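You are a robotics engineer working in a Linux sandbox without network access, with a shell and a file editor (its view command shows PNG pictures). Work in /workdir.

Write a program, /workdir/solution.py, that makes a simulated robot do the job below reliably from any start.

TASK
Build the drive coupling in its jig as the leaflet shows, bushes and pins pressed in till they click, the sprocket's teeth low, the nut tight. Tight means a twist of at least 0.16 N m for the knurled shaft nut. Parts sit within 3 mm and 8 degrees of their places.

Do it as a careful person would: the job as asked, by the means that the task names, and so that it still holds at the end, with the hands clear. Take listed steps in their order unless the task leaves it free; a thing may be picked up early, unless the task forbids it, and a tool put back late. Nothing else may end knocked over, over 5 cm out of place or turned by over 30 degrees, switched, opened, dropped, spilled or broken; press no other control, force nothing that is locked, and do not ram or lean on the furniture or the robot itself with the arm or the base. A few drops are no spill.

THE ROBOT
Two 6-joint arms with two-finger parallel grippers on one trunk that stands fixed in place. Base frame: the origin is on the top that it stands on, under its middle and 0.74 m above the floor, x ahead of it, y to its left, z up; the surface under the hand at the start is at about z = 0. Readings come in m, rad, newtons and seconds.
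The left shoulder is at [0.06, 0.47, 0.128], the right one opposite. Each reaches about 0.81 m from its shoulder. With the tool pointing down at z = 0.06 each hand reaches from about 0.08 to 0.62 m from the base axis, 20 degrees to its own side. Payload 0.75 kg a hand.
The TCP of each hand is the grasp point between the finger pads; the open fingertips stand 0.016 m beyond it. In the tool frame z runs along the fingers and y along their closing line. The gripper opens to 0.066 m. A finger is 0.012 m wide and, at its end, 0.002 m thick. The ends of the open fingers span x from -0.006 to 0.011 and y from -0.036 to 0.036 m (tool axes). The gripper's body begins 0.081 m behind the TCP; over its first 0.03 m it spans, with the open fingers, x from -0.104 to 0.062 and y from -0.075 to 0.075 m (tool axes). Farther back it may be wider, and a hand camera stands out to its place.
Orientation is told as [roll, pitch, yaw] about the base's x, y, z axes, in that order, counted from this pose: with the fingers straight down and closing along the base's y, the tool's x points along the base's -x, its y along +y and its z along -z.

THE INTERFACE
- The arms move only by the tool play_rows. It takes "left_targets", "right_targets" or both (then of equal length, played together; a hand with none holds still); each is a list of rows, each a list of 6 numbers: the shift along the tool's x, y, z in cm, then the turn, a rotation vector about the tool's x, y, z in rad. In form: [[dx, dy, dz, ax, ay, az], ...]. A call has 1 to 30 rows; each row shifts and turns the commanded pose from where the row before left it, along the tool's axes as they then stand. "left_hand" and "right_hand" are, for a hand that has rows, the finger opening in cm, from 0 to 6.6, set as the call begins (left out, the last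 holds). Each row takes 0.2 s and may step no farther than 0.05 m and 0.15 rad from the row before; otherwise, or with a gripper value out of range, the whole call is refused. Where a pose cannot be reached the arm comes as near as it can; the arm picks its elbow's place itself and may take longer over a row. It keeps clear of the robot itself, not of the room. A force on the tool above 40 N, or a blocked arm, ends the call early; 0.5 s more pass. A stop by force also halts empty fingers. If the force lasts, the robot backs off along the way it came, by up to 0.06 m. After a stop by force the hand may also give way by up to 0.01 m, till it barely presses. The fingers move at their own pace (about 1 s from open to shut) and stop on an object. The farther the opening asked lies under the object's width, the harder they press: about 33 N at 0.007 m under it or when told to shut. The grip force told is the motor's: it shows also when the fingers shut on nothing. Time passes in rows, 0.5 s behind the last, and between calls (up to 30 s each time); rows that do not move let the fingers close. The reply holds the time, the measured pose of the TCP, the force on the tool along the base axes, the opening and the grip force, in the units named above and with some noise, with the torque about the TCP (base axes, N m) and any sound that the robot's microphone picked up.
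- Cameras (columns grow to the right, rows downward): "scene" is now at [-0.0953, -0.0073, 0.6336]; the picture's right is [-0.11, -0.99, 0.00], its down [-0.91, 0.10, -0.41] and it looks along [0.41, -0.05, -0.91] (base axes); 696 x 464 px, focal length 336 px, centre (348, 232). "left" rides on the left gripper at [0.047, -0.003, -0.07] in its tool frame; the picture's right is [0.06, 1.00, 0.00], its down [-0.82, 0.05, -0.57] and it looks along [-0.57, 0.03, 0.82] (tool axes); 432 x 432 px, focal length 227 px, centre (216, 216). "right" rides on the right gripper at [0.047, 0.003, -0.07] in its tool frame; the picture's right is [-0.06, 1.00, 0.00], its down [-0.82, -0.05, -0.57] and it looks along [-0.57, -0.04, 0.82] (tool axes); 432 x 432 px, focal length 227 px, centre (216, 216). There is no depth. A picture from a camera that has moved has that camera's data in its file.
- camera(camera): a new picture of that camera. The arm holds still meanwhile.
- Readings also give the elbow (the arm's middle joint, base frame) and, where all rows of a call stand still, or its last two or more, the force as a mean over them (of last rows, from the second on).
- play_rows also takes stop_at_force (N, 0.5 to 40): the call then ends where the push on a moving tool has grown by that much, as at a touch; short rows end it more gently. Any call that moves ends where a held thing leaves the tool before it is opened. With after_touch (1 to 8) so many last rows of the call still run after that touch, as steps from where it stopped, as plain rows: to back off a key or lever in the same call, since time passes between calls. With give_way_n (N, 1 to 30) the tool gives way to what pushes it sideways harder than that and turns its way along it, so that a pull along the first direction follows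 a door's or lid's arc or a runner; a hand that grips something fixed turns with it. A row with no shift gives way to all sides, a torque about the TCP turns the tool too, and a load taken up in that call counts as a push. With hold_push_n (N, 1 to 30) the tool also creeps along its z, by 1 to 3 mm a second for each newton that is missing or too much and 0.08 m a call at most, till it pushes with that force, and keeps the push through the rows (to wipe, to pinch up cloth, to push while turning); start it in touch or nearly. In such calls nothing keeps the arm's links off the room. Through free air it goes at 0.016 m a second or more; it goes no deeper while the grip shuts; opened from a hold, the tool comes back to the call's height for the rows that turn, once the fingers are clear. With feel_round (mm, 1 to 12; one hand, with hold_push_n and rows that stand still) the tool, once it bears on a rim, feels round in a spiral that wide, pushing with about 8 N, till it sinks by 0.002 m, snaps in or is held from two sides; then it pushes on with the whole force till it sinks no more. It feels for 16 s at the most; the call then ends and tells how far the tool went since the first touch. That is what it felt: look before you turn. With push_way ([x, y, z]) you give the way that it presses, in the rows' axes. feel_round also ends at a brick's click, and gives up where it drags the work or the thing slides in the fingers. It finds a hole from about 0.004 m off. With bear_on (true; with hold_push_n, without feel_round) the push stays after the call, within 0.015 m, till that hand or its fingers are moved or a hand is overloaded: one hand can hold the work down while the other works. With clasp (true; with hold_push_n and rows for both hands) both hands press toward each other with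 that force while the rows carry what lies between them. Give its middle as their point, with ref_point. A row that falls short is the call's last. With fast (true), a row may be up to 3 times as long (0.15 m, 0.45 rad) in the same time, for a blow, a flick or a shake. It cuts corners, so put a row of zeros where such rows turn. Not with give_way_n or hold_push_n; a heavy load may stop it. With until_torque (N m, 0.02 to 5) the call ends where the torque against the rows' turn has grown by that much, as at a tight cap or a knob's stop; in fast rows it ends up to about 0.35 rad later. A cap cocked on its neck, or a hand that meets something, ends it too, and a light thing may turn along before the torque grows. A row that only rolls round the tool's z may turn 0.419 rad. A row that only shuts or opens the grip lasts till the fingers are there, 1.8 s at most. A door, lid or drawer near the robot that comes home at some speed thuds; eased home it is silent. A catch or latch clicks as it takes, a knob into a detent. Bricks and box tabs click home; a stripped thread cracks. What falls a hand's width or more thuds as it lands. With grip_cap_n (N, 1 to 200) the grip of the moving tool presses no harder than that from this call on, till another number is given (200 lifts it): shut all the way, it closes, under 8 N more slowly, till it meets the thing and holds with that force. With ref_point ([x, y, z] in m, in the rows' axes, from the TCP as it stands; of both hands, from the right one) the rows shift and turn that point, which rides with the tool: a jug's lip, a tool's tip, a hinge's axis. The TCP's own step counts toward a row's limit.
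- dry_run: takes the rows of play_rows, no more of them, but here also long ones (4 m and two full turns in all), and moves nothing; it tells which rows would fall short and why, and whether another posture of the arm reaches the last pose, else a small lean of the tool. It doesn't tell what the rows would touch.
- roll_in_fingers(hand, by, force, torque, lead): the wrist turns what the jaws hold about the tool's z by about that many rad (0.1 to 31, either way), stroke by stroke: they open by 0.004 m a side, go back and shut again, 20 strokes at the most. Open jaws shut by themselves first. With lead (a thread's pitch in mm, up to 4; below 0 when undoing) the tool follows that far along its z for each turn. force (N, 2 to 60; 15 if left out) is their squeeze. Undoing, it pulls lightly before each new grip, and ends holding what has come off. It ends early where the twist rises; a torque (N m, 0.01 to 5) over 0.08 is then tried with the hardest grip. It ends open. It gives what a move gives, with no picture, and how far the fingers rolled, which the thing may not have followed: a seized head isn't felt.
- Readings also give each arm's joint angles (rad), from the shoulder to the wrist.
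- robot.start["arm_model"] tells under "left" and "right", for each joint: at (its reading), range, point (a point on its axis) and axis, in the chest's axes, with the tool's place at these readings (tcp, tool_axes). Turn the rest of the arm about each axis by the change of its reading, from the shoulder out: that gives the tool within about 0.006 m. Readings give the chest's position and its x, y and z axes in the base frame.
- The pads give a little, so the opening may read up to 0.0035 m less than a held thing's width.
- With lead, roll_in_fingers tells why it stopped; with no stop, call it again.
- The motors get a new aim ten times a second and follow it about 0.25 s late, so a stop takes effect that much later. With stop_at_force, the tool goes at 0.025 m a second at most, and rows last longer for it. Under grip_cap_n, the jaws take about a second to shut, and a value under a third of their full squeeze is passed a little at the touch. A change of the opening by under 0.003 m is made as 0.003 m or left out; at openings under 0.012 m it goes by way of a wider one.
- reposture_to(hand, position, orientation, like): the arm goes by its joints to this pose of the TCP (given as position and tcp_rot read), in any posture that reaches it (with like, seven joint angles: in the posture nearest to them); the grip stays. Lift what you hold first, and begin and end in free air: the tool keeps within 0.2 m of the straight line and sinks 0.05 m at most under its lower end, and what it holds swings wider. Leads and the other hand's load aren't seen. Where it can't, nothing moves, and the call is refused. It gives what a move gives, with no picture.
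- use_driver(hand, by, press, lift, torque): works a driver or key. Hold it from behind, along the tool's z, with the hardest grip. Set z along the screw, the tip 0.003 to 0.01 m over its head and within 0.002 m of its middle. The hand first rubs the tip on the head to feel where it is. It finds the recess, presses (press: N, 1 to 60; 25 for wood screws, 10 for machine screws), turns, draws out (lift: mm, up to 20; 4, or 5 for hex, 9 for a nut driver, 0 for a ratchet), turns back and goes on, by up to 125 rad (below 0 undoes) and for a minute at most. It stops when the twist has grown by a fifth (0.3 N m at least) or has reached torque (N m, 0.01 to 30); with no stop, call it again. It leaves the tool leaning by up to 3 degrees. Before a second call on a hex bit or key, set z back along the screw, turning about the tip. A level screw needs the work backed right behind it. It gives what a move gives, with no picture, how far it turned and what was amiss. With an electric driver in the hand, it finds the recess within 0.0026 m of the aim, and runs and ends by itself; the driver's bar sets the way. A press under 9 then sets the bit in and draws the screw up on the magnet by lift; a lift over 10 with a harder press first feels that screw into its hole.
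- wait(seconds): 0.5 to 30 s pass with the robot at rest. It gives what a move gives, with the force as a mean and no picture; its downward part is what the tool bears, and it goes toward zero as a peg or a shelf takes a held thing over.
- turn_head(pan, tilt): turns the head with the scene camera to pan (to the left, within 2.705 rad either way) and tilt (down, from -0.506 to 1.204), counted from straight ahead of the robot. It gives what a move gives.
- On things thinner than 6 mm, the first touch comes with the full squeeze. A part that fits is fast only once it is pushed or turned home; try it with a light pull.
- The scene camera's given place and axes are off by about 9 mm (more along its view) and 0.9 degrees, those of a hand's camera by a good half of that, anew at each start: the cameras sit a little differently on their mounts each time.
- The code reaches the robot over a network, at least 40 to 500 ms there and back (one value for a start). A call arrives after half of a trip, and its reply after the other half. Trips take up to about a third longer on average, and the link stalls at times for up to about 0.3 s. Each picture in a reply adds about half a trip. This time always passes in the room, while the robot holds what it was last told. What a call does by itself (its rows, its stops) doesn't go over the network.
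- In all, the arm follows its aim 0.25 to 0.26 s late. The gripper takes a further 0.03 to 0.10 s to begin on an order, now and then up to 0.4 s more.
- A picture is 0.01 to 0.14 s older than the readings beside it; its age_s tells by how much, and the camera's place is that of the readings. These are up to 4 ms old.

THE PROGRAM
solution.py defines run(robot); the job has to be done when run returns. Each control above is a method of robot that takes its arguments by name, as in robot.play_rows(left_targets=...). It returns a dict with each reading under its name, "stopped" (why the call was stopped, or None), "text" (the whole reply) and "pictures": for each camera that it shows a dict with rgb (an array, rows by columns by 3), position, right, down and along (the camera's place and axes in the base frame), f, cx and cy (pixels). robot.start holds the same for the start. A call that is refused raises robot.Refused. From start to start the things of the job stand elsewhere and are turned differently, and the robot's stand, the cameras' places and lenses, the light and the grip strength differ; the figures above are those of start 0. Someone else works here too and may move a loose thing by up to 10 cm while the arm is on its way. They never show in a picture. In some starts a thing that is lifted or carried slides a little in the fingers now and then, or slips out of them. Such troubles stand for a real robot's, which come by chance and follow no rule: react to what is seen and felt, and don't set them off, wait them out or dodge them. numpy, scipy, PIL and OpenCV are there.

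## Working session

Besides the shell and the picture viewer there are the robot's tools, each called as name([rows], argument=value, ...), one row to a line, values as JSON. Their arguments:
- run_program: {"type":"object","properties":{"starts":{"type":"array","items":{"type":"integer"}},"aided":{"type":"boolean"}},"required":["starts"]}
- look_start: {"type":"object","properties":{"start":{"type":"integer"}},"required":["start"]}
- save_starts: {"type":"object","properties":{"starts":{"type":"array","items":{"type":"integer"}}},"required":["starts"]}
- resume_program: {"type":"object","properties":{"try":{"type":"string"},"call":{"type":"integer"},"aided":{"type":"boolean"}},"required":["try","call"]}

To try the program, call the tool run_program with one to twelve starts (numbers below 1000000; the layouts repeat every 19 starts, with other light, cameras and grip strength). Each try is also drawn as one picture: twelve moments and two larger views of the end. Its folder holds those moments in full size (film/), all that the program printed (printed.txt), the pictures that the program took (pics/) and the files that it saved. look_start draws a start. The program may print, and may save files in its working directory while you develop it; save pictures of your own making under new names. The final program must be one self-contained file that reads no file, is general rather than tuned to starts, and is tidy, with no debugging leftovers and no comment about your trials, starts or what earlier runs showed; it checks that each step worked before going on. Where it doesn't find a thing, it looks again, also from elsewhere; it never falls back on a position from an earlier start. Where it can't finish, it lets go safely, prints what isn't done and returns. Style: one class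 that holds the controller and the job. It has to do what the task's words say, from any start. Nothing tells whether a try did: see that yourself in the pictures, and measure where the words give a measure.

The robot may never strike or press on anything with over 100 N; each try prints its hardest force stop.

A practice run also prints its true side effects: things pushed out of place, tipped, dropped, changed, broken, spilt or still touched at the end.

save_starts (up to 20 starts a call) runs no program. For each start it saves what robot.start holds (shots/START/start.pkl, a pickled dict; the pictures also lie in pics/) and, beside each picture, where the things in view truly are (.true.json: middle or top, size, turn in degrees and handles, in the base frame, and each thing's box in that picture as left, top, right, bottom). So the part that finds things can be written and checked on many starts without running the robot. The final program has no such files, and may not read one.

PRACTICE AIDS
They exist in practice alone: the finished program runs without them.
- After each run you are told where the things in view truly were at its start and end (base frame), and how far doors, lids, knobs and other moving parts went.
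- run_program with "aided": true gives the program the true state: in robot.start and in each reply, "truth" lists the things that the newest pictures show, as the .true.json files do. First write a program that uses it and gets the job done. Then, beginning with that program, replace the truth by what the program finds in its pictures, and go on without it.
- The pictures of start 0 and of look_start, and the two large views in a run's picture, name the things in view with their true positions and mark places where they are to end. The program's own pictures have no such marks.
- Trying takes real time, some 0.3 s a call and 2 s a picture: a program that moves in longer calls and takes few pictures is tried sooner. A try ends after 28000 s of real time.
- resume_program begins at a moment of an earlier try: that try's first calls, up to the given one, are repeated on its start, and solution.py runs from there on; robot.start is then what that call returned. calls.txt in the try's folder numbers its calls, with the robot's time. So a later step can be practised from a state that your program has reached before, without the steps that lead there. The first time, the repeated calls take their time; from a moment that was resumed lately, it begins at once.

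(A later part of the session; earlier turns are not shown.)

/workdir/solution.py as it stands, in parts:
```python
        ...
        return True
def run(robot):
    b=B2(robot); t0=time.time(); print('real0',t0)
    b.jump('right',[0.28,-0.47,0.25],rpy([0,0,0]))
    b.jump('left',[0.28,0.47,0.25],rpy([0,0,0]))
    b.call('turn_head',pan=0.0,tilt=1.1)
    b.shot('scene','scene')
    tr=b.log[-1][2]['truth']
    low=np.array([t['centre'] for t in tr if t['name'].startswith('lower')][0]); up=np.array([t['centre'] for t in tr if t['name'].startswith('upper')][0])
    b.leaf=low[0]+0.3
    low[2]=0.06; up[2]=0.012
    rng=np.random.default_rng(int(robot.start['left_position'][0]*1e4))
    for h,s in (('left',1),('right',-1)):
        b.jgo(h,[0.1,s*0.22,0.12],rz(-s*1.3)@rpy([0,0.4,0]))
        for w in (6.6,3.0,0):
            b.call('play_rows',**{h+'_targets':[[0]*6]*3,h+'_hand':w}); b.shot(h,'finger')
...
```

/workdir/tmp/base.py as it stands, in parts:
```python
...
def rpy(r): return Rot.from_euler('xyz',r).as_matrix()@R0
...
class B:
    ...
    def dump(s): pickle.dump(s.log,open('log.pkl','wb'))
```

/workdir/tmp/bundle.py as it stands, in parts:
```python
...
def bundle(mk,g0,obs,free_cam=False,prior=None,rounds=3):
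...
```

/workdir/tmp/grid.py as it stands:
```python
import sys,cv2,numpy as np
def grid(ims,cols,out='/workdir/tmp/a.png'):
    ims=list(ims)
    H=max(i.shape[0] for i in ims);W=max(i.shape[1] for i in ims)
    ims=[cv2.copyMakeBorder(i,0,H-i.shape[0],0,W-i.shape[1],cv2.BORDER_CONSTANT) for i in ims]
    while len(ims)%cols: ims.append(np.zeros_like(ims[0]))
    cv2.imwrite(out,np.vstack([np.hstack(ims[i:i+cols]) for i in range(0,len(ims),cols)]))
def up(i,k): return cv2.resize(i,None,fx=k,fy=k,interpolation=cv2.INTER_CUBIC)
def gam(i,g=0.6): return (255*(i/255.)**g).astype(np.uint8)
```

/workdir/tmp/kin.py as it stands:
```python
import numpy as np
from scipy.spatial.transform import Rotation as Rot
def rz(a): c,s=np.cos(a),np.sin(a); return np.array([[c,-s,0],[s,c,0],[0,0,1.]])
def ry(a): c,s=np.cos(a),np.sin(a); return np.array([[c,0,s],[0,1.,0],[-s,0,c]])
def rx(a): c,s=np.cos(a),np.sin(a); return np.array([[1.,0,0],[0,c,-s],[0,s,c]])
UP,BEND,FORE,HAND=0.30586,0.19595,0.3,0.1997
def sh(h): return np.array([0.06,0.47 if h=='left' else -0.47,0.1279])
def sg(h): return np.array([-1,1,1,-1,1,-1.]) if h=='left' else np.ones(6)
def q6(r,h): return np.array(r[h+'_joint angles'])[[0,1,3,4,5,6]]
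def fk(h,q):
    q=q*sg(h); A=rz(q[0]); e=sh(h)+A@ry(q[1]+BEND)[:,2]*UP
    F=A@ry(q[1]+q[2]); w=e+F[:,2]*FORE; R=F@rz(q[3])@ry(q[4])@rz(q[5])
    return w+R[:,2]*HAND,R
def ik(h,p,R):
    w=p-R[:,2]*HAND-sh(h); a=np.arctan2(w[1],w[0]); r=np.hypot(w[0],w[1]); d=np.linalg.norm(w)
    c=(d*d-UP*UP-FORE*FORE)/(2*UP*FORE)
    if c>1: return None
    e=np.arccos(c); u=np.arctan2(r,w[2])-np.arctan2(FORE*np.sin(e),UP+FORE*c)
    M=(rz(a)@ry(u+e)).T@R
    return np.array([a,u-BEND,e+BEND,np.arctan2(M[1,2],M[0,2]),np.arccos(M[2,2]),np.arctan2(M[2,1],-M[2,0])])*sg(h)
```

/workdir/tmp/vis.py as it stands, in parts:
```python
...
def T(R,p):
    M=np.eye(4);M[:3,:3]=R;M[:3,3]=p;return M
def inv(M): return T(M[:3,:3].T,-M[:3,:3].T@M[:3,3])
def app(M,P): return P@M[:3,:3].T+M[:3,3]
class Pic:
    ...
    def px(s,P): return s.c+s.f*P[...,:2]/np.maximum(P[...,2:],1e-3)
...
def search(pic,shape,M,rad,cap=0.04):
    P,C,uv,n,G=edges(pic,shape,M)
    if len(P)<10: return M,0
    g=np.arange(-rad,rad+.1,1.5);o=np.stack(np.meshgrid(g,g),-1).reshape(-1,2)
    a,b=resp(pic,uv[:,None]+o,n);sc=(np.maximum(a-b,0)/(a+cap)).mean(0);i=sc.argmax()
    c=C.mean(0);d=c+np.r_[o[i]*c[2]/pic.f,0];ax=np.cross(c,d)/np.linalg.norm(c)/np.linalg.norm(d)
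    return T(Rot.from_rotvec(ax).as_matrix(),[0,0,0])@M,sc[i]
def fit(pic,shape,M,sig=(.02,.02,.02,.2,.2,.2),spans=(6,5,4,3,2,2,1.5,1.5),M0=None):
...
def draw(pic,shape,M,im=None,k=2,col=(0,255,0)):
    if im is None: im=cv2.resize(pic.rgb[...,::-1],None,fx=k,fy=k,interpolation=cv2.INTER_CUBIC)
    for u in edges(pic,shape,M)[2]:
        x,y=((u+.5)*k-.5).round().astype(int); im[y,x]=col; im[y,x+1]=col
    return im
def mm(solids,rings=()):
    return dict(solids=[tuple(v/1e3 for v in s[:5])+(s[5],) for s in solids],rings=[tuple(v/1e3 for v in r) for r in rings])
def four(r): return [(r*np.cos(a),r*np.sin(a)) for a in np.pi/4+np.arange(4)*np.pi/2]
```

run_program(starts=[0,2,4], aided=true)

```text
start 0: the program crashed; ended at 5 s after 4 calls; force stops 0; side effects: none; picture: runs/006_start0/film.png
truly, at the start (base frame, m): bronze thrust ring middle [0.465, 0.053, 0.005], turned -46.0 degrees; upper coupling hub middle [0.386, 0.205, 0.039], turned 179.0 degrees; ball bearing middle [0.175, 0.0, 0.006], turned 164.0 degrees; brass distance collar middle [0.106, -0.12, 0.007], turned -110.0 degrees; chain sprocket middle [0.265, -0.163, 0.008], turned 26.0 degrees; rubber bush middle [0.196, 0.239, 0.012], turned 93.0 degrees; drive pin middle [0.249, -0.271, 0.007], turned -180.0 degrees; rubber bush middle [0.211, 0.342, 0.012], turned 84.0 degrees; drive pin middle [0.401, -0.081, 0.007], turned 104.0 degrees; rubber bush middle [0.262, 0.311, 0.012], turned 134.0 degrees; drive pin middle [0.4, 0.062, 0.007], turned 35.0 degrees; rubber bush middle [0.201, 0.142, 0.012], turned 103.0 degrees; drive pin middle [0.315, -0.294, 0.007], turned -137.0 degrees; knurled shaft nut middle [0.309, -0.442, 0.008], turned -56.0 degrees; pin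 block middle [0.39, -0.24, 0.015], turned -90.0 degrees; lower coupling hub middle [0.31, 0.0, 0.043], turned -90.0 degrees
truly, at the end (base frame, m): bronze thrust ring middle [0.465, 0.053, 0.005], turned -46.0 degrees; upper coupling hub middle [0.386, 0.205, 0.039], turned 179.0 degrees; ball bearing middle [0.175, 0.0, 0.006], turned 164.0 degrees; brass distance collar middle [0.106, -0.12, 0.007], turned -110.0 degrees; chain sprocket middle [0.265, -0.163, 0.008], turned 26.0 degrees; rubber bush middle [0.196, 0.239, 0.012], turned 93.0 degrees; drive pin middle [0.249, -0.271, 0.007], turned -180.0 degrees; rubber bush middle [0.211, 0.342, 0.012], turned 84.0 degrees; drive pin middle [0.401, -0.081, 0.007], turned 104.0 degrees; rubber bush middle [0.262, 0.311, 0.012], turned 134.0 degrees; drive pin middle [0.4, 0.062, 0.007], turned 35.0 degrees; rubber bush middle [0.201, 0.142, 0.012], turned 103.0 degrees; drive pin middle [0.315, -0.294, 0.007], turned -137.0 degrees; knurled shaft nut middle [0.309, -0.442, 0.008], turned -56.0 degrees; pin block middle [0.39, -0.24, 0.015], turned -90.0 degrees; parts bin middle [0.59, 0.52, 0.063], turned -92.0 degrees
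real0 1798128978.9683254
jump right [ 0.28 -0.47  0.25] err [ 1.8  0.9 -3. ] [-0.12  0.86  0.06] None F [5.6, 1.2, 3.9] w 0.066 t 1.5 []
jump left [0.28 0.47 0.25] err [ 1.6 -1.4 -2.8] [ 0.    0.69 -0.17] None F [6.6, -2.3, 4.5] w 0.066 t 3.5 []
Traceback (most recent call last):
  File "solution.py", line 98, in run
    low=np.array([t['centre'] for t in tr if t['name'].startswith('lower')][0]); up=np.array([t['centre'] for t in tr if t['name'].startswith('upper')][0])
                 ~~~~~~~~~~~~~~~~~~~~~~~~~~~~~~~~~~~~~~~~~~~~~~~~~~~~~~~~~~^^^
IndexError: list index out of range

start 2: the program crashed; ended at 7 s after 4 calls; force stops 0; side effects: none; picture: runs/006_start2/film.png
truly, at the start (base frame, m): bronze thrust ring middle [0.317, 0.042, 0.005], turned 151.0 degrees; upper coupling hub middle [0.277, 0.433, 0.039], turned 49.0 degrees; ball bearing middle [0.319, 0.241, 0.006], turned 37.0 degrees; brass distance collar middle [0.291, -0.288, 0.007], turned -132.0 degrees; chain sprocket middle [0.103, -0.288, 0.008], turned 99.0 degrees; rubber bush middle [0.079, 0.213, 0.012], turned -134.0 degrees; drive pin middle [0.161, -0.118, 0.007], turned -72.0 degrees; rubber bush middle [0.099, 0.344, 0.012], turned -39.0 degrees; drive pin middle [0.176, -0.057, 0.007], turned 173.0 degrees; rubber bush middle [0.139, 0.203, 0.012], turned 156.0 degrees; drive pin middle [0.232, -0.156, 0.007], turned -48.0 degrees; rubber bush middle [0.049, 0.281, 0.012], turned 39.0 degrees; drive pin middle [0.185, -0.208, 0.007], turned 6.0 degrees; knurled shaft nut middle [0.124, -0.17, 0.008], turned 86.0 degrees; lower coupling hub middle [0.21, 0.1, 0.043], turned -90.0 degrees; leaflet middle [0.503, 0.121, 0.133], turned -84.0 degrees
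truly, at the end (base frame, m): bronze thrust ring middle [0.317, 0.042, 0.005], turned 151.0 degrees; upper coupling hub middle [0.277, 0.433, 0.039], turned 49.0 degrees; ball bearing middle [0.319, 0.241, 0.006], turned 37.0 degrees; brass distance collar middle [0.291, -0.288, 0.007], turned -132.0 degrees; chain sprocket middle [0.103, -0.288, 0.008], turned 99.0 degrees; rubber bush middle [0.079, 0.213, 0.012], turned -134.0 degrees; drive pin middle [0.161, -0.118, 0.007], turned -72.0 degrees; rubber bush middle [0.099, 0.344, 0.012], turned -39.0 degrees; drive pin middle [0.176, -0.057, 0.007], turned 173.0 degrees; rubber bush middle [0.139, 0.203, 0.012], turned 156.0 degrees; drive pin middle [0.232, -0.156, 0.007], turned -48.0 degrees; rubber bush middle [0.049, 0.281, 0.012], turned 39.0 degrees; drive pin middle [0.185, -0.208, 0.007], turned 6.0 degrees; knurled shaft nut middle [0.124, -0.17, 0.008], turned 86.0 degrees; ear defenders middle [0.51, -0.4, 0.041], turned -20.0 degrees; parts bin middle [0.49, 0.62, 0.063], turned -92.0 degrees
real0 1798128978.9726152
jump right [ 0.28 -0.47  0.25] err [ 1.   1.1 -2.8] [-0.17  0.97 -0.11] None F [4.7, 1.6, 4.5] w 0.066 t 2.0 []
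jump left [0.28 0.47 0.25] err [ 1.2 -0.9 -2.7] [ 0.06  0.69 -0.11] None F [6.7, -1.7, 4.3] w 0.066 t 4.6 []
Traceback (most recent call last):
  File "solution.py", line 98, in run
    low=np.array([t['centre'] for t in tr if t['name'].startswith('lower')][0]); up=np.array([t['centre'] for t in tr if t['name'].startswith('upper')][0])
                 ~~~~~~~~~~~~~~~~~~~~~~~~~~~~~~~~~~~~~~~~~~~~~~~~~~~~~~~~~~^^^
IndexError: list index out of range

start 4: the program crashed; ended at 5 s after 4 calls; force stops 0; side effects: none; picture: runs/006_start4/film.png
truly, at the start (base frame, m): bronze thrust ring middle [0.332, 0.326, 0.005], turned 88.0 degrees; upper coupling hub middle [0.404, 0.229, 0.039], turned -175.0 degrees; ball bearing middle [0.297, -0.217, 0.006], turned 12.0 degrees; brass distance collar middle [0.215, -0.278, 0.007], turned 88.0 degrees; chain sprocket middle [0.324, -0.142, 0.008], turned -31.0 degrees; rubber bush middle [0.248, 0.204, 0.012], turned 103.0 degrees; drive pin middle [0.375, -0.327, 0.007], turned -78.0 degrees; rubber bush middle [0.546, 0.357, 0.012], turned -93.0 degrees; drive pin middle [0.479, 0.069, 0.007], turned -172.0 degrees; rubber bush middle [0.225, 0.048, 0.012], turned 135.0 degrees; drive pin middle [0.599, -0.21, 0.007], turned -35.0 degrees; rubber bush middle [0.258, 0.419, 0.012], turned -5.0 degrees; drive pin middle [0.364, -0.222, 0.007], turned -9.0 degrees; knurled shaft nut middle [0.245, -0.052, 0.008], turned 115.0 degrees; lower coupling hub middle [0.36, 0.05, 0.043], turned -90.0 degrees; pin block middle [0.44, -0.19, 0.015], turned -90.0 degrees
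truly, at the end (base frame, m): bronze thrust ring middle [0.332, 0.326, 0.005], turned 88.0 degrees; upper coupling hub middle [0.404, 0.229, 0.039], turned -175.0 degrees; ball bearing middle [0.297, -0.217, 0.006], turned 12.0 degrees; brass distance collar middle [0.215, -0.278, 0.007], turned 88.0 degrees; chain sprocket middle [0.324, -0.142, 0.008], turned -31.0 degrees; rubber bush middle [0.248, 0.204, 0.012], turned 103.0 degrees; drive pin middle [0.375, -0.327, 0.007], turned -78.0 degrees; rubber bush middle [0.546, 0.357, 0.012], turned -93.0 degrees; drive pin middle [0.479, 0.069, 0.007], turned -172.0 degrees; rubber bush middle [0.225, 0.048, 0.012], turned 135.0 degrees; drive pin middle [0.599, -0.21, 0.007], turned -35.0 degrees; rubber bush middle [0.258, 0.419, 0.012], turned -5.0 degrees; drive pin middle [0.364, -0.222, 0.007], turned -9.0 degrees; knurled shaft nut middle [0.245, -0.052, 0.008], turned 115.0 degrees; pin block middle [0.44, -0.19, 0.015], turned -90.0 degrees; ear defenders middle [0.66, -0.45, 0.041], turned -20.0 degrees
real0 1798128979.4867628
jump right [ 0.28 -0.47  0.25] err [ 1.4  0.9 -2.6] [-0.06  0.69 -0.11] None F [5.6, 1.1, 4.1] w 0.066 t 1.7 []
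jump left [0.28 0.47 0.25] err [ 1.4 -0.5 -3.1] [ 0.23  0.92 -0.  ] None F [5.0, -1.4, 3.8] w 0.066 t 4.0 []
Traceback (most recent call last):
  File "solution.py", line 98, in run
    low=np.array([t['centre'] for t in tr if t['name'].startswith('lower')][0]); up=np.array([t['centre'] for t in tr if t['name'].startswith('upper')][0])
                 ~~~~~~~~~~~~~~~~~~~~~~~~~~~~~~~~~~~~~~~~~~~~~~~~~~~~~~~~~~^^^
IndexError: list index out of range
```

```bash
cd /workdir; grep -h "real\|none\|refus\|reach" runs/00[678]*/printed.txt | cut -c1-250
```

```text
real0 1798128978.9683254
real0 1798128978.9726152
real0 1798128979.4867628
```

```bash
cd /workdir; sed -i "s/tr=b.log\[-1\]\[2\]\['truth'\]/tr=robot.start['truth']/" solution.py; python3 - <<'E'
s=open('/workdir/solution.py').read()
s=s.replace("def run(robot):","import sys\ndef run(robot):\n    sys.stdout=open('out.txt','w',buffering=1)")
open('/workdir/solution.py','w').write(s)
E
```

```text
(no output)
```

run_program(starts=[0,2,4], aided=true)

```text
start 0: the program ran to its end; ended at 125 s after 99 calls; force stops 0; side effects: none; picture: runs/007_start0/film.png
truly, at the start (base frame, m): bronze thrust ring middle [0.465, 0.053, 0.005], turned -46.0 degrees; upper coupling hub middle [0.386, 0.205, 0.039], turned 179.0 degrees; ball bearing middle [0.175, 0.0, 0.006], turned 164.0 degrees; brass distance collar middle [0.106, -0.12, 0.007], turned -110.0 degrees; chain sprocket middle [0.265, -0.163, 0.008], turned 26.0 degrees; rubber bush middle [0.196, 0.239, 0.012], turned 93.0 degrees; drive pin middle [0.249, -0.271, 0.007], turned -180.0 degrees; rubber bush middle [0.211, 0.342, 0.012], turned 84.0 degrees; drive pin middle [0.401, -0.081, 0.007], turned 104.0 degrees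; rubber bush middle [0.262, 0.311, 0.012], turned 134.0 degrees; drive pin middle [0.4, 0.062, 0.007], turned 35.0 degrees; rubber bush middle [0.201, 0.142, 0.012], turned 103.0 degrees; drive pin middle [0.315, -0.294, 0.007], turned -137.0 degrees; knurled shaft nut middle [0.309, -0.442, 0.008], turned -56.0 degrees; pin block middle [0.39, -0.24, 0.015], turned -90.0 degrees; lower coupling hub middle [0.31, 0.0, 0.043], turned -90.0 degrees
truly, at the end (base frame, m): bronze thrust ring middle [0.465, 0.053, 0.005], turned -46.0 degrees; upper coupling hub middle [0.445, 0.278, 0.039], turned -179.0 degrees; ball bearing middle [0.175, 0.0, 0.006], turned 164.0 degrees; brass distance collar middle [0.106, -0.12, 0.007], turned -110.0 degrees; chain sprocket middle [0.265, -0.163, 0.008], turned 26.0 degrees; rubber bush middle [0.196, 0.239, 0.012], turned 93.0 degrees; drive pin middle [0.249, -0.271, 0.007], turned -180.0 degrees; rubber bush middle [0.211, 0.342, 0.012], turned 84.0 degrees; drive pin middle [0.401, -0.081, 0.007], turned 104.0 degrees; rubber bush middle [0.262, 0.311, 0.012], turned 134.0 degrees; drive pin middle [0.4, 0.062, 0.007], turned 35.0 degrees; rubber bush middle [0.201, 0.142, 0.012], turned 103.0 degrees; drive pin middle [0.315, -0.294, 0.007], turned -137.0 degrees; knurled shaft nut middle [0.309, -0.442, 0.008], turned -56.0 degrees; lower coupling hub middle [0.31, 0.0, 0.043], turned -90.0 degrees; pin block middle [0.39, -0.24, 0.015], turned -90.0 degrees

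start 2: the program ran to its end; ended at 151 s after 94 calls; force stops 0; side effects: none; picture: runs/007_start2/film.png
truly, at the start (base frame, m): bronze thrust ring middle [0.317, 0.042, 0.005], turned 151.0 degrees; upper coupling hub middle [0.277, 0.433, 0.039], turned 49.0 degrees; ball bearing middle [0.319, 0.241, 0.006], turned 37.0 degrees; brass distance collar middle [0.291, -0.288, 0.007], turned -132.0 degrees; chain sprocket middle [0.103, -0.288, 0.008], turned 99.0 degrees; rubber bush middle [0.079, 0.213, 0.012], turned -134.0 degrees; drive pin middle [0.161, -0.118, 0.007], turned -72.0 degrees; rubber bush middle [0.099, 0.344, 0.012], turned -39.0 degrees; drive pin middle [0.176, -0.057, 0.007], turned 173.0 degrees; rubber bush middle [0.139, 0.203, 0.012], turned 156.0 degrees; drive pin middle [0.232, -0.156, 0.007], turned -48.0 degrees; rubber bush middle [0.049, 0.281, 0.012], turned 39.0 degrees; drive pin middle [0.185, -0.208, 0.007], turned 6.0 degrees; knurled shaft nut middle [0.124, -0.17, 0.008], turned 86.0 degrees; lower coupling hub middle [0.21, 0.1, 0.043], turned -90.0 degrees; leaflet middle [0.503, 0.121, 0.133], turned -84.0 degrees
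truly, at the end (base frame, m): bronze thrust ring middle [0.317, 0.042, 0.005], turned 151.0 degrees; upper coupling hub middle [0.277, 0.433, 0.039], turned 49.0 degrees; ball bearing middle [0.319, 0.241, 0.006], turned 37.0 degrees; brass distance collar middle [0.291, -0.288, 0.007], turned -132.0 degrees; chain sprocket middle [0.103, -0.288, 0.008], turned 99.0 degrees; rubber bush middle [0.079, 0.213, 0.012], turned -134.0 degrees; drive pin middle [0.161, -0.118, 0.007], turned -72.0 degrees; rubber bush middle [0.099, 0.344, 0.012], turned -39.0 degrees; drive pin middle [0.176, -0.057, 0.007], turned 173.0 degrees; rubber bush middle [0.139, 0.203, 0.012], turned 156.0 degrees; drive pin middle [0.232, -0.156, 0.007], turned -48.0 degrees; rubber bush middle [0.049, 0.281, 0.012], turned 39.0 degrees; drive pin middle [0.185, -0.208, 0.007], turned 6.0 degrees; knurled shaft nut middle [0.124, -0.17, 0.008], turned 86.0 degrees; ear defenders middle [0.51, -0.4, 0.041], turned -20.0 degrees; parts bin middle [0.49, 0.62, 0.063], turned -92.0 degrees

start 4: the program ran to its end; ended at 97 s after 94 calls; force stops 0; side effects: none; picture: runs/007_start4/film.png
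truly, at the start (base frame, m): bronze thrust ring middle [0.332, 0.326, 0.005], turned 88.0 degrees; upper coupling hub middle [0.404, 0.229, 0.039], turned -175.0 degrees; ball bearing middle [0.297, -0.217, 0.006], turned 12.0 degrees; brass distance collar middle [0.215, -0.278, 0.007], turned 88.0 degrees; chain sprocket middle [0.324, -0.142, 0.008], turned -31.0 degrees; rubber bush middle [0.248, 0.204, 0.012], turned 103.0 degrees; drive pin middle [0.375, -0.327, 0.007], turned -78.0 degrees; rubber bush middle [0.546, 0.357, 0.012], turned -93.0 degrees; drive pin middle [0.479, 0.069, 0.007], turned -172.0 degrees; rubber bush middle [0.225, 0.048, 0.012], turned 135.0 degrees; drive pin middle [0.599, -0.21, 0.007], turned -35.0 degrees; rubber bush middle [0.258, 0.419, 0.012], turned -5.0 degrees; drive pin middle [0.364, -0.222, 0.007], turned -9.0 degrees; knurled shaft nut middle [0.245, -0.052, 0.008], turned 115.0 degrees; lower coupling hub middle [0.36, 0.05, 0.043], turned -90.0 degrees; pin block middle [0.44, -0.19, 0.015], turned -90.0 degrees
truly, at the end (base frame, m): bronze thrust ring middle [0.332, 0.326, 0.005], turned 88.0 degrees; upper coupling hub middle [0.404, 0.229, 0.039], turned -175.0 degrees; ball bearing middle [0.297, -0.217, 0.006], turned 12.0 degrees; brass distance collar middle [0.215, -0.278, 0.007], turned 88.0 degrees; chain sprocket middle [0.324, -0.142, 0.008], turned -31.0 degrees; rubber bush middle [0.248, 0.204, 0.012], turned 103.0 degrees; drive pin middle [0.375, -0.327, 0.007], turned -78.0 degrees; rubber bush middle [0.546, 0.357, 0.012], turned -93.0 degrees; drive pin middle [0.479, 0.069, 0.007], turned -172.0 degrees; rubber bush middle [0.225, 0.048, 0.012], turned 135.0 degrees; drive pin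 middle [0.599, -0.21, 0.007], turned -35.0 degrees; rubber bush middle [0.258, 0.419, 0.012], turned -5.0 degrees; drive pin middle [0.364, -0.222, 0.007], turned -9.0 degrees; knurled shaft nut middle [0.245, -0.052, 0.008], turned 115.0 degrees; pin block middle [0.44, -0.19, 0.015], turned -90.0 degrees; ear defenders middle [0.66, -0.45, 0.041], turned -20.0 degrees
```

```bash
cd /workdir; grep -h "real\|none\|refus\|reach" runs/007*/out.txt | cut -c1-250
```

```text
real0 1798129033.7132344
real 149.20629000663757 1798129182.9195259
real0 1798129034.258486
real 160.33764147758484 1798129194.596128
real0 1798129033.5775032
real 121.6422369480133 1798129155.2197406
```

```bash
cd /workdir; cat > tmp/t4.py <<'E'
import pickle,sys,numpy as np
sys.path.insert(0,'/workdir/tmp')
from grid import *
L=pickle.load(open('/workdir/runs/007_start0/log.pkl','rb'))
ims=[gam(l[2]['pictures'][l[1]['camera']]['rgb'][...,::-1],.55) for l in L if l[0]=='camera' and l[5] in('finger',)][:3]
g=[gam(l[2]['pictures'][l[1]['camera']]['rgb'][::-1,::-1,::-1],.5) for l in L if l[0]=='camera' and l[5] in('grip',)]
print([(l[4]['left_gripper_width'],l[4]['right_gripper_width']) for l in L if l[0]=='camera' and l[5] in('finger',)])
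grid([up(i,1.25) for i in ims+g]+[up(ims[2][160:268,160:268],5)],3)
E
python3 tmp/t4.py
```

```text
[(0.066, 0.066), (0.03, 0.066), (0.0, 0.066), (0.0655, 0.066), (0.0655, 0.03), (0.0655, 0.0)]
```

View /workdir/tmp/a.png

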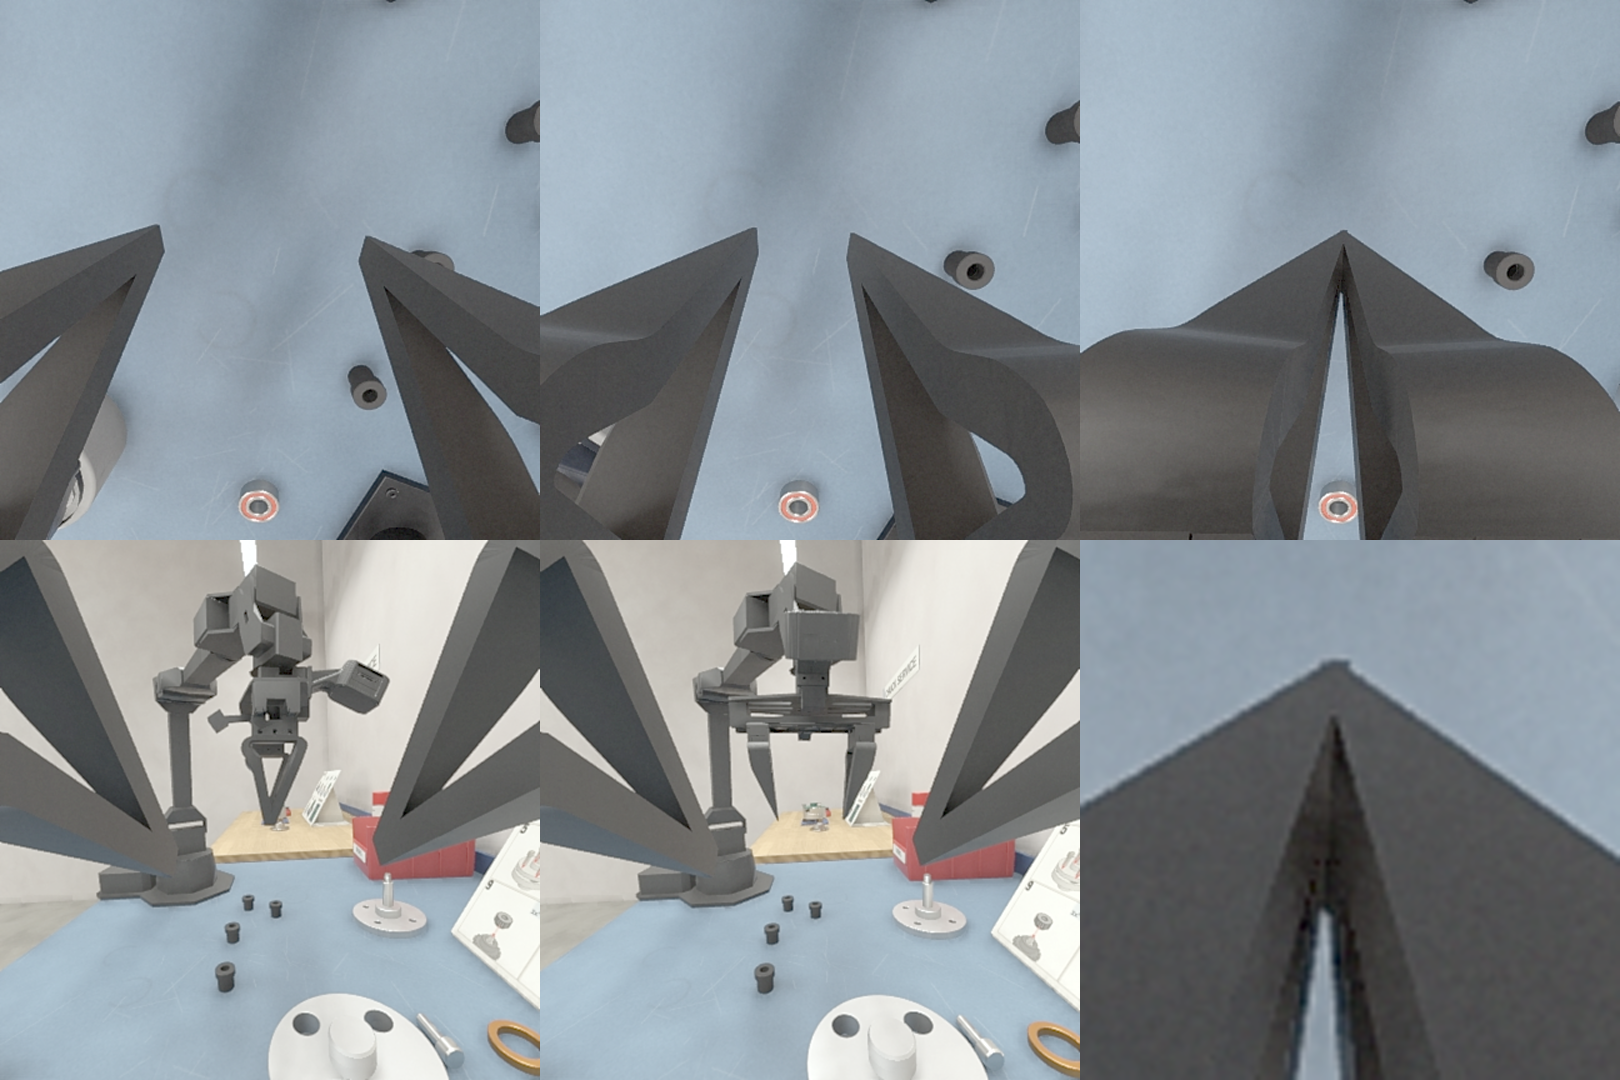

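```bash
cd /workdir; cat > tmp/t5.py <<'E'
import pickle,sys,numpy as np
sys.path.insert(0,'/workdir/tmp')
from kin import *; from base import rpy; import vis; from vis import *; from grid import *
from scipy.optimize import least_squares
np.set_printoptions(precision=2,suppress=True,linewidth=200)
def segs(g,w):
    P1,P2,A,C=g.reshape(4,3)/1e3;out=[]
    for s in (1,-1):
        f=lambda p:np.array([p[0],s*(p[1]+w/2),p[2]])
        out+=[(f(A),f(P1)),(f(P1),f(P2)),(f(P2),f(C))]
    return out
def outl(shape,M,f,gap=2.5):
    P=[];D=[];G=[]
    for i,(a,b) in enumerate(shape):
        t=np.linspace(.08,.95,30) if i%3!=1 else np.linspace(.15,.85,10)
        P.append(a+t[:,None]*(b-a));D.append(np.tile((b-a)/np.linalg.norm(b-a),(len(t),1)));G+=[i]*len(t)
    return np.vstack(P),np.vstack(D),np.array(G)
vis.outline=outl
def back(u,v,d): # left cam start0, tool coords mm
    x=d*(u/1.25-216)/227.2;y=d*(v/1.25-216)/227.2
    return np.array([47-.57*d-.82*y,0,-65+.82*d-.57*y])
g=np.array([[5.8,.3,16],[-3.4,0,16],[18,8,-20],[-18,1.5,-25]],float).ravel()
obs=[]
for n in (0,2,4):
    L=pickle.load(open(f'/workdir/runs/007_start{n}/log.pkl','rb'))
    for h in ('left','right'):
        o=[]
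        for l in L:
            if l[0]=='camera' and l[5]=='finger' and l[1]['camera']==h and l[4][h+'_gripper_width']>.01:
                pic=Pic(l[2]['pictures'][h]);X=inv(T(rpy(l[4][h+'_tcp_rot']),l[4][h+'_position']))@pic.T
                o.append((pic,l[4][h+'_gripper_width']))
        obs.append([o,inv(X),inv(X),h])
# manual start from left/start0
pic,w=obs[0][0][0];M=obs[0][1]@T(np.eye(3),[0,0,-.004])
man={0.066:dict(A=[(0,270),(540,312)],C=[(45,540),(440,540)]),0.03:dict(A=[(0,318),(500,343)],C=[(130,540),(360,540)])}
def pl(u,v): return np.array([(u/1.25-215.5)/227.2,(v/1.25-215.5)/227.2,1])
tips={0.066:[[(158,225),(367,236)],[(164,250),(360,261)]],0.03:[[(215,228),(311,233)],[(218,252),(307,257)]]}
def r0(x):
    Mx=M@T(Rot.from_rotvec(x[15:18]/57.3).as_matrix(),x[12:15]/1e3);out=[]
    for w in man:
        S=segs(x[:12],w)
        for k,side in ((0,1),(1,0)):
            a,b,c=S[3*k:3*k+3]
            out+=list(pic.px(app(Mx,b[0]))-np.array(tips[w][0][side])/1.25)+list(pic.px(app(Mx,b[1]))-np.array(tips[w][1][side])/1.25)
            for sgm,key in ((a,'A'),(c,'C')):
                nrm=np.cross(app(Mx,sgm[0]),app(Mx,sgm[1]));out.append(227*nrm@pl(*man[w][key][side])/np.linalg.norm(nrm[:2])*.3)
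    return np.r_[out,x[12:15]*.2,x[15:18]*2,x[2]-16,x[8]+15,x[11]+20]
s=least_squares(r0,np.r_[g,np.zeros(6)]);g=s.x[:12];print(s.x,s.cost)
for rd in range(4):
    data=[]
    for o in obs:
        dd=[]
        for pic,w in o[0]:
            sh=segs(g,w);M=o[1]
            if rd==0: M,_=search(pic,sh,M,20); 
            M,q,inf=fit(pic,sh,M,sig=(.005,)*3+(.01,)*3,M0=o[2],spans=(8,6,4,3,3,2,2) if rd==0 else (3,2,2))
            k=inf['w']>.5;dd.append((inf['uv'][k]+inf['n'][k]*inf['e'][k,None],inf['G'][k],w,pic))
            if w>.05: o[1]=M
        data.append(dd)
    def r1(x):
        out=[]
        for i,(o,dd) in enumerate(zip(obs,data)):
            d=x[12+6*i:18+6*i];Mx=o[2]@T(Rot.from_rotvec(d[3:]/57.3).as_matrix(),d[:3]/1e3)
            for uv,G,w,pic in dd:
                S=np.array(segs(x[:12],w));nr=np.cross(app(Mx,S[:,0]),app(Mx,S[:,1]));nr/=np.linalg.norm(nr[:,:2],axis=1,keepdims=True)
                out.append((np.c_[uv-pic.c,np.full(len(uv),pic.f)]*nr[G]).sum(1))
            out.append(np.r_[d[:3]*.1,d[3:]*1.])
        return np.r_[np.concatenate(out),(x[2]-16)*10,x[8]+15,x[11]+20]
    s=least_squares(r1,np.r_[g,np.zeros(6*len(obs))] if rd==0 else s.x,loss='soft_l1',f_scale=.3);g=s.x[:12]
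    print(g.reshape(4,3).round(2).tolist(),np.median(abs(s.fun)))
print(s.x[12:].reshape(-1,6))
for o in obs[:2]: print(inv(o[2])*np.array([1,1,1,1e3]))
grid([draw(p,segs(g,w),obs[k][1],k=2)[250:700] for k in (0,3) for p,w in obs[k][0]],2)
E
python3 tmp/t5.py
```

```text
[  5.57   0.33  15.96  -3.45  -0.03  15.65  12.84  11.05 -15.   -22.05   5.62 -20.     0.    -2.76  -0.87  -0.4    0.     0.02] 1.7663453391909316
[[7.65, 0.24, 16.0], [-2.21, -0.11, 14.94], [13.18, 16.13, -15.0], [-15.37, 3.64, -20.0]] 0.1180836896820523
[[7.62, 0.27, 16.0], [-2.29, -0.06, 15.02], [13.45, 15.22, -15.0], [-15.25, 3.61, -20.0]] 0.11046218134050179
[[7.59, 0.29, 16.0], [-2.26, -0.08, 14.9], [13.28, 15.65, -15.0], [-15.34, 3.64, -20.0]] 0.10225023144693068
[[7.6, 0.28, 16.0], [-2.27, -0.08, 14.91], [13.31, 15.54, -15.0], [-15.33, 3.63, -20.0]] 0.10406644148469013
[[-2.05 -2.65 -3.35  0.24  0.5   0.12]
 [ 3.05 -2.65 -1.09 -0.07 -0.45  0.11]
 [-3.86 -7.48  2.51 -0.38 -0.07 -0.72]
 [ 5.84  0.64 -1.62  0.29  0.42  0.04]
 [-4.25  0.78  6.56 -0.2  -0.37  0.08]
 [ 1.9  -3.95 -0.93 -0.67  0.05 -0.66]]
[[   0.06   -0.82   -0.57   47.49]
 [   1.      0.05    0.03   -3.29]
 [   0.     -0.57    0.82  -70.12]
 [   0.      0.      0.   1000.  ]]
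[[  -0.06   -0.82   -0.57   46.26]
 [   1.     -0.05   -0.03    2.15]
 [  -0.     -0.57    0.82  -71.35]
 [   0.      0.      0.   1000.  ]]
```

```bash
cd /workdir; cat >> tmp/vis.py <<'E'
FING=np.array([[13.3,15.5,-15],[7.6,.28,16],[-2.27,-.08,14.9],[-15.3,3.6,-20]])/1e3
def finger_pts(w,s): return (FING+[0,w/2,0])*[1,s,1]
def fingers(w):
    return dict(lines=[(p[i],p[i+1]) for s in (1,-1) for p in [finger_pts(w,s)] for i in range(3)],solids=[],rings=[])
_outline=outline
def outline(shape,M,f,gap=2.5):
    if 'lines' not in shape: return _outline(shape,M,f,gap)
    P=[];D=[];G=[]
    for i,(a,b) in enumerate(shape['lines']):
        t=np.linspace(.08,.95,30) if i%3!=1 else np.linspace(.15,.85,10)
        P.append(a+t[:,None]*(b-a));D.append(np.tile((b-a)/np.linalg.norm(b-a),(len(t),1)));G+=[i]*len(t)
    return np.vstack(P),np.vstack(D),np.array(G)
def mask_fingers(pic,M,w,grow=2):
    for s in (1,-1):
        a,p,q,c=pic.px(app(M,finger_pts(w,s)));A=p+(a-p)*900/np.linalg.norm(a-p);C=q+(c-q)*900/np.linalg.norm(c-q)
        poly=np.array([A,p,q,C]).round().astype(np.int32);cv2.fillPoly(pic.hide,[poly],1);cv2.polylines(pic.hide,[poly],True,1,2*grow+1)
E
cat > tmp/t6.py <<'E'
import pickle,sys,numpy as np
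sys.path.insert(0,'/workdir/tmp')
from kin import *; from base import rpy; from vis import *; from grid import *; from bundle import *
np.set_printoptions(precision=2,suppress=True,linewidth=200)
mk=lambda pc,rh,rs,zs,rs2,th,rb: mm([(54.6,-th,0,0,0,'t'),(rs,0,zs,0,0,'t'),(rs2,0,zs-2,0,0,'sb'),(rb,-th,-1,0,0,'sb')],[(rh,0,x,y) for x,y in four(pc)])
g=[37.9,10.2,14.5,15.5,15,16,55];LOW=mk(*g)
mu=lambda pc,rh,rb,zb,rs,zs,rt,zt,th: mm([(54.6,-th,0,0,0,'t'),(rb,0,zb,0,0,'tsb'),(rs,zb,zs,0,0,'ts'),(rt,zs,zt,0,0,'ts'),(55,-th,-1,0,0,'sb')],[(rh,0,x,y) for x,y in four(pc)])
gu=[37.9,5.3,17,12,7.5,54,4.8,66,12];UP_=mu(*gu)
obs={'low':[],'up':[]};meta={'low':[],'up':[]};ims=[]
for n,lo,u,uy in ((0,(.31,0),(.386,.205),179),(2,(.21,.1),(.277,.433),49),(4,(.36,.05),(.404,.229),-175)):
    L=pickle.load(open(f'/workdir/runs/007_start{n}/log.pkl','rb'));mount={}
    for i,l in enumerate(L):
        if l[0]!='camera' or l[5] in('scene','grip'): continue
        h=l[1]['camera'];pic=Pic(l[2]['pictures'][h]);r=l[4];TT=T(rpy(r[h+'_tcp_rot']),r[h+'_position']);w=r[h+'_gripper_width']
        if l[5]=='finger':
            if w>.06:
                X=inv(pic.T)@TT;M,_=search(pic,fingers(w),X,25);mount[h],q,_=fit(pic,fingers(w),M,sig=(.005,)*3+(.01,)*3,M0=X,spans=(10,8,6,4,3,2,2))
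            continue
        if n==0 and l[5]=='up': u=[t['centre'][:2] for t in l[2]['truth'] if t['name'].startswith('upper')][0]
        mask_fingers(pic,mount[h],w)
        W=T(np.eye(3),[*lo,0.06]) if l[5]=='low' else T(rz(np.radians(uy)),[*u,0.012]);sh=LOW if l[5]=='low' else UP_
        M,s=search(pic,sh,mount[h]@inv(TT)@W,45);M,q,inf=fit(pic,sh,M)
        if q<.55: print('bad',n,i,l[5],q); ims.append(draw(pic,sh,M,k=1)); continue
        obs[l[5]].append((pic,M));meta[l[5]].append((n,h,{k:v for k,v in r.items() if k!='pictures'},mount[h],W,L[i-1][1]))
out=[]
g,Ms=bundle(mk,g,obs['low'][::2],False,rounds=4)
gu,Mu=bundle(mu,gu,obs['up'],False,rounds=5)
for key,sh in (('low',mk(*g)),('up',mu(*gu))):
    for (pic,M),m in zip(obs[key],meta[key]): out.append((key,*m,fit(pic,sh,M,spans=(3,2,2,1.5,1.5))[0]))
pickle.dump(out,open('tmp/cal1.pkl','wb'))
def cr(pic,sh,M):
    c=pic.px(M[:3,3]).astype(int);c=np.clip(c,90,342);return draw(pic,sh,M,k=3)[3*(c[1]-85):3*(c[1]+85),3*(c[0]-85):3*(c[0]+85)]
grid([cr(obs['low'][2*i][0],mk(*g),Ms[i]) for i in (1,9,20)]+[cr(obs['up'][i][0],mu(*gu),Mu[i]) for i in (1,8,15)],3)
E
time python3 tmp/t6.py
```

```text
[37.76, 10.07, 14.55, 15.13, 14.78, 17.76, 54.58] [0.0, 0.0, 0.0, 0.0] mad 0.157
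[37.76, 10.05, 14.58, 14.9, 14.74, 17.89, 54.53] [0.0, 0.0, 0.0, 0.0] mad 0.148
[37.76, 10.05, 14.56, 14.81, 14.73, 17.91, 54.52] [0.0, 0.0, 0.0, 0.0] mad 0.147
[37.76, 10.05, 14.52, 14.73, 14.73, 17.91, 54.52] [0.0, 0.0, 0.0, 0.0] mad 0.147
[37.8, 5.18, 17.23, 10.46, 7.76, 53.02, 4.75, 65.41, 9.49] [0.0, 0.0, 0.0, 0.0] mad 0.136
[37.8, 5.19, 17.46, 10.29, 7.86, 52.78, 4.76, 65.45, 9.21] [0.0, 0.0, 0.0, 0.0] mad 0.131
[37.8, 5.19, 17.82, 10.8, 7.88, 52.84, 4.76, 65.61, 9.22] [0.0, 0.0, 0.0, 0.0] mad 0.131
[37.8, 5.19, 18.37, 12.03, 7.89, 52.86, 4.75, 65.61, 9.23] [0.0, 0.0, 0.0, 0.0] mad 0.142
[37.8, 5.19, 18.69, 12.87, 7.88, 52.9, 4.73, 65.67, 9.17] [0.0, 0.0, 0.0, 0.0] mad 0.135
real	0m27.395s
user	0m24.200s
sys	0m2.440s
```

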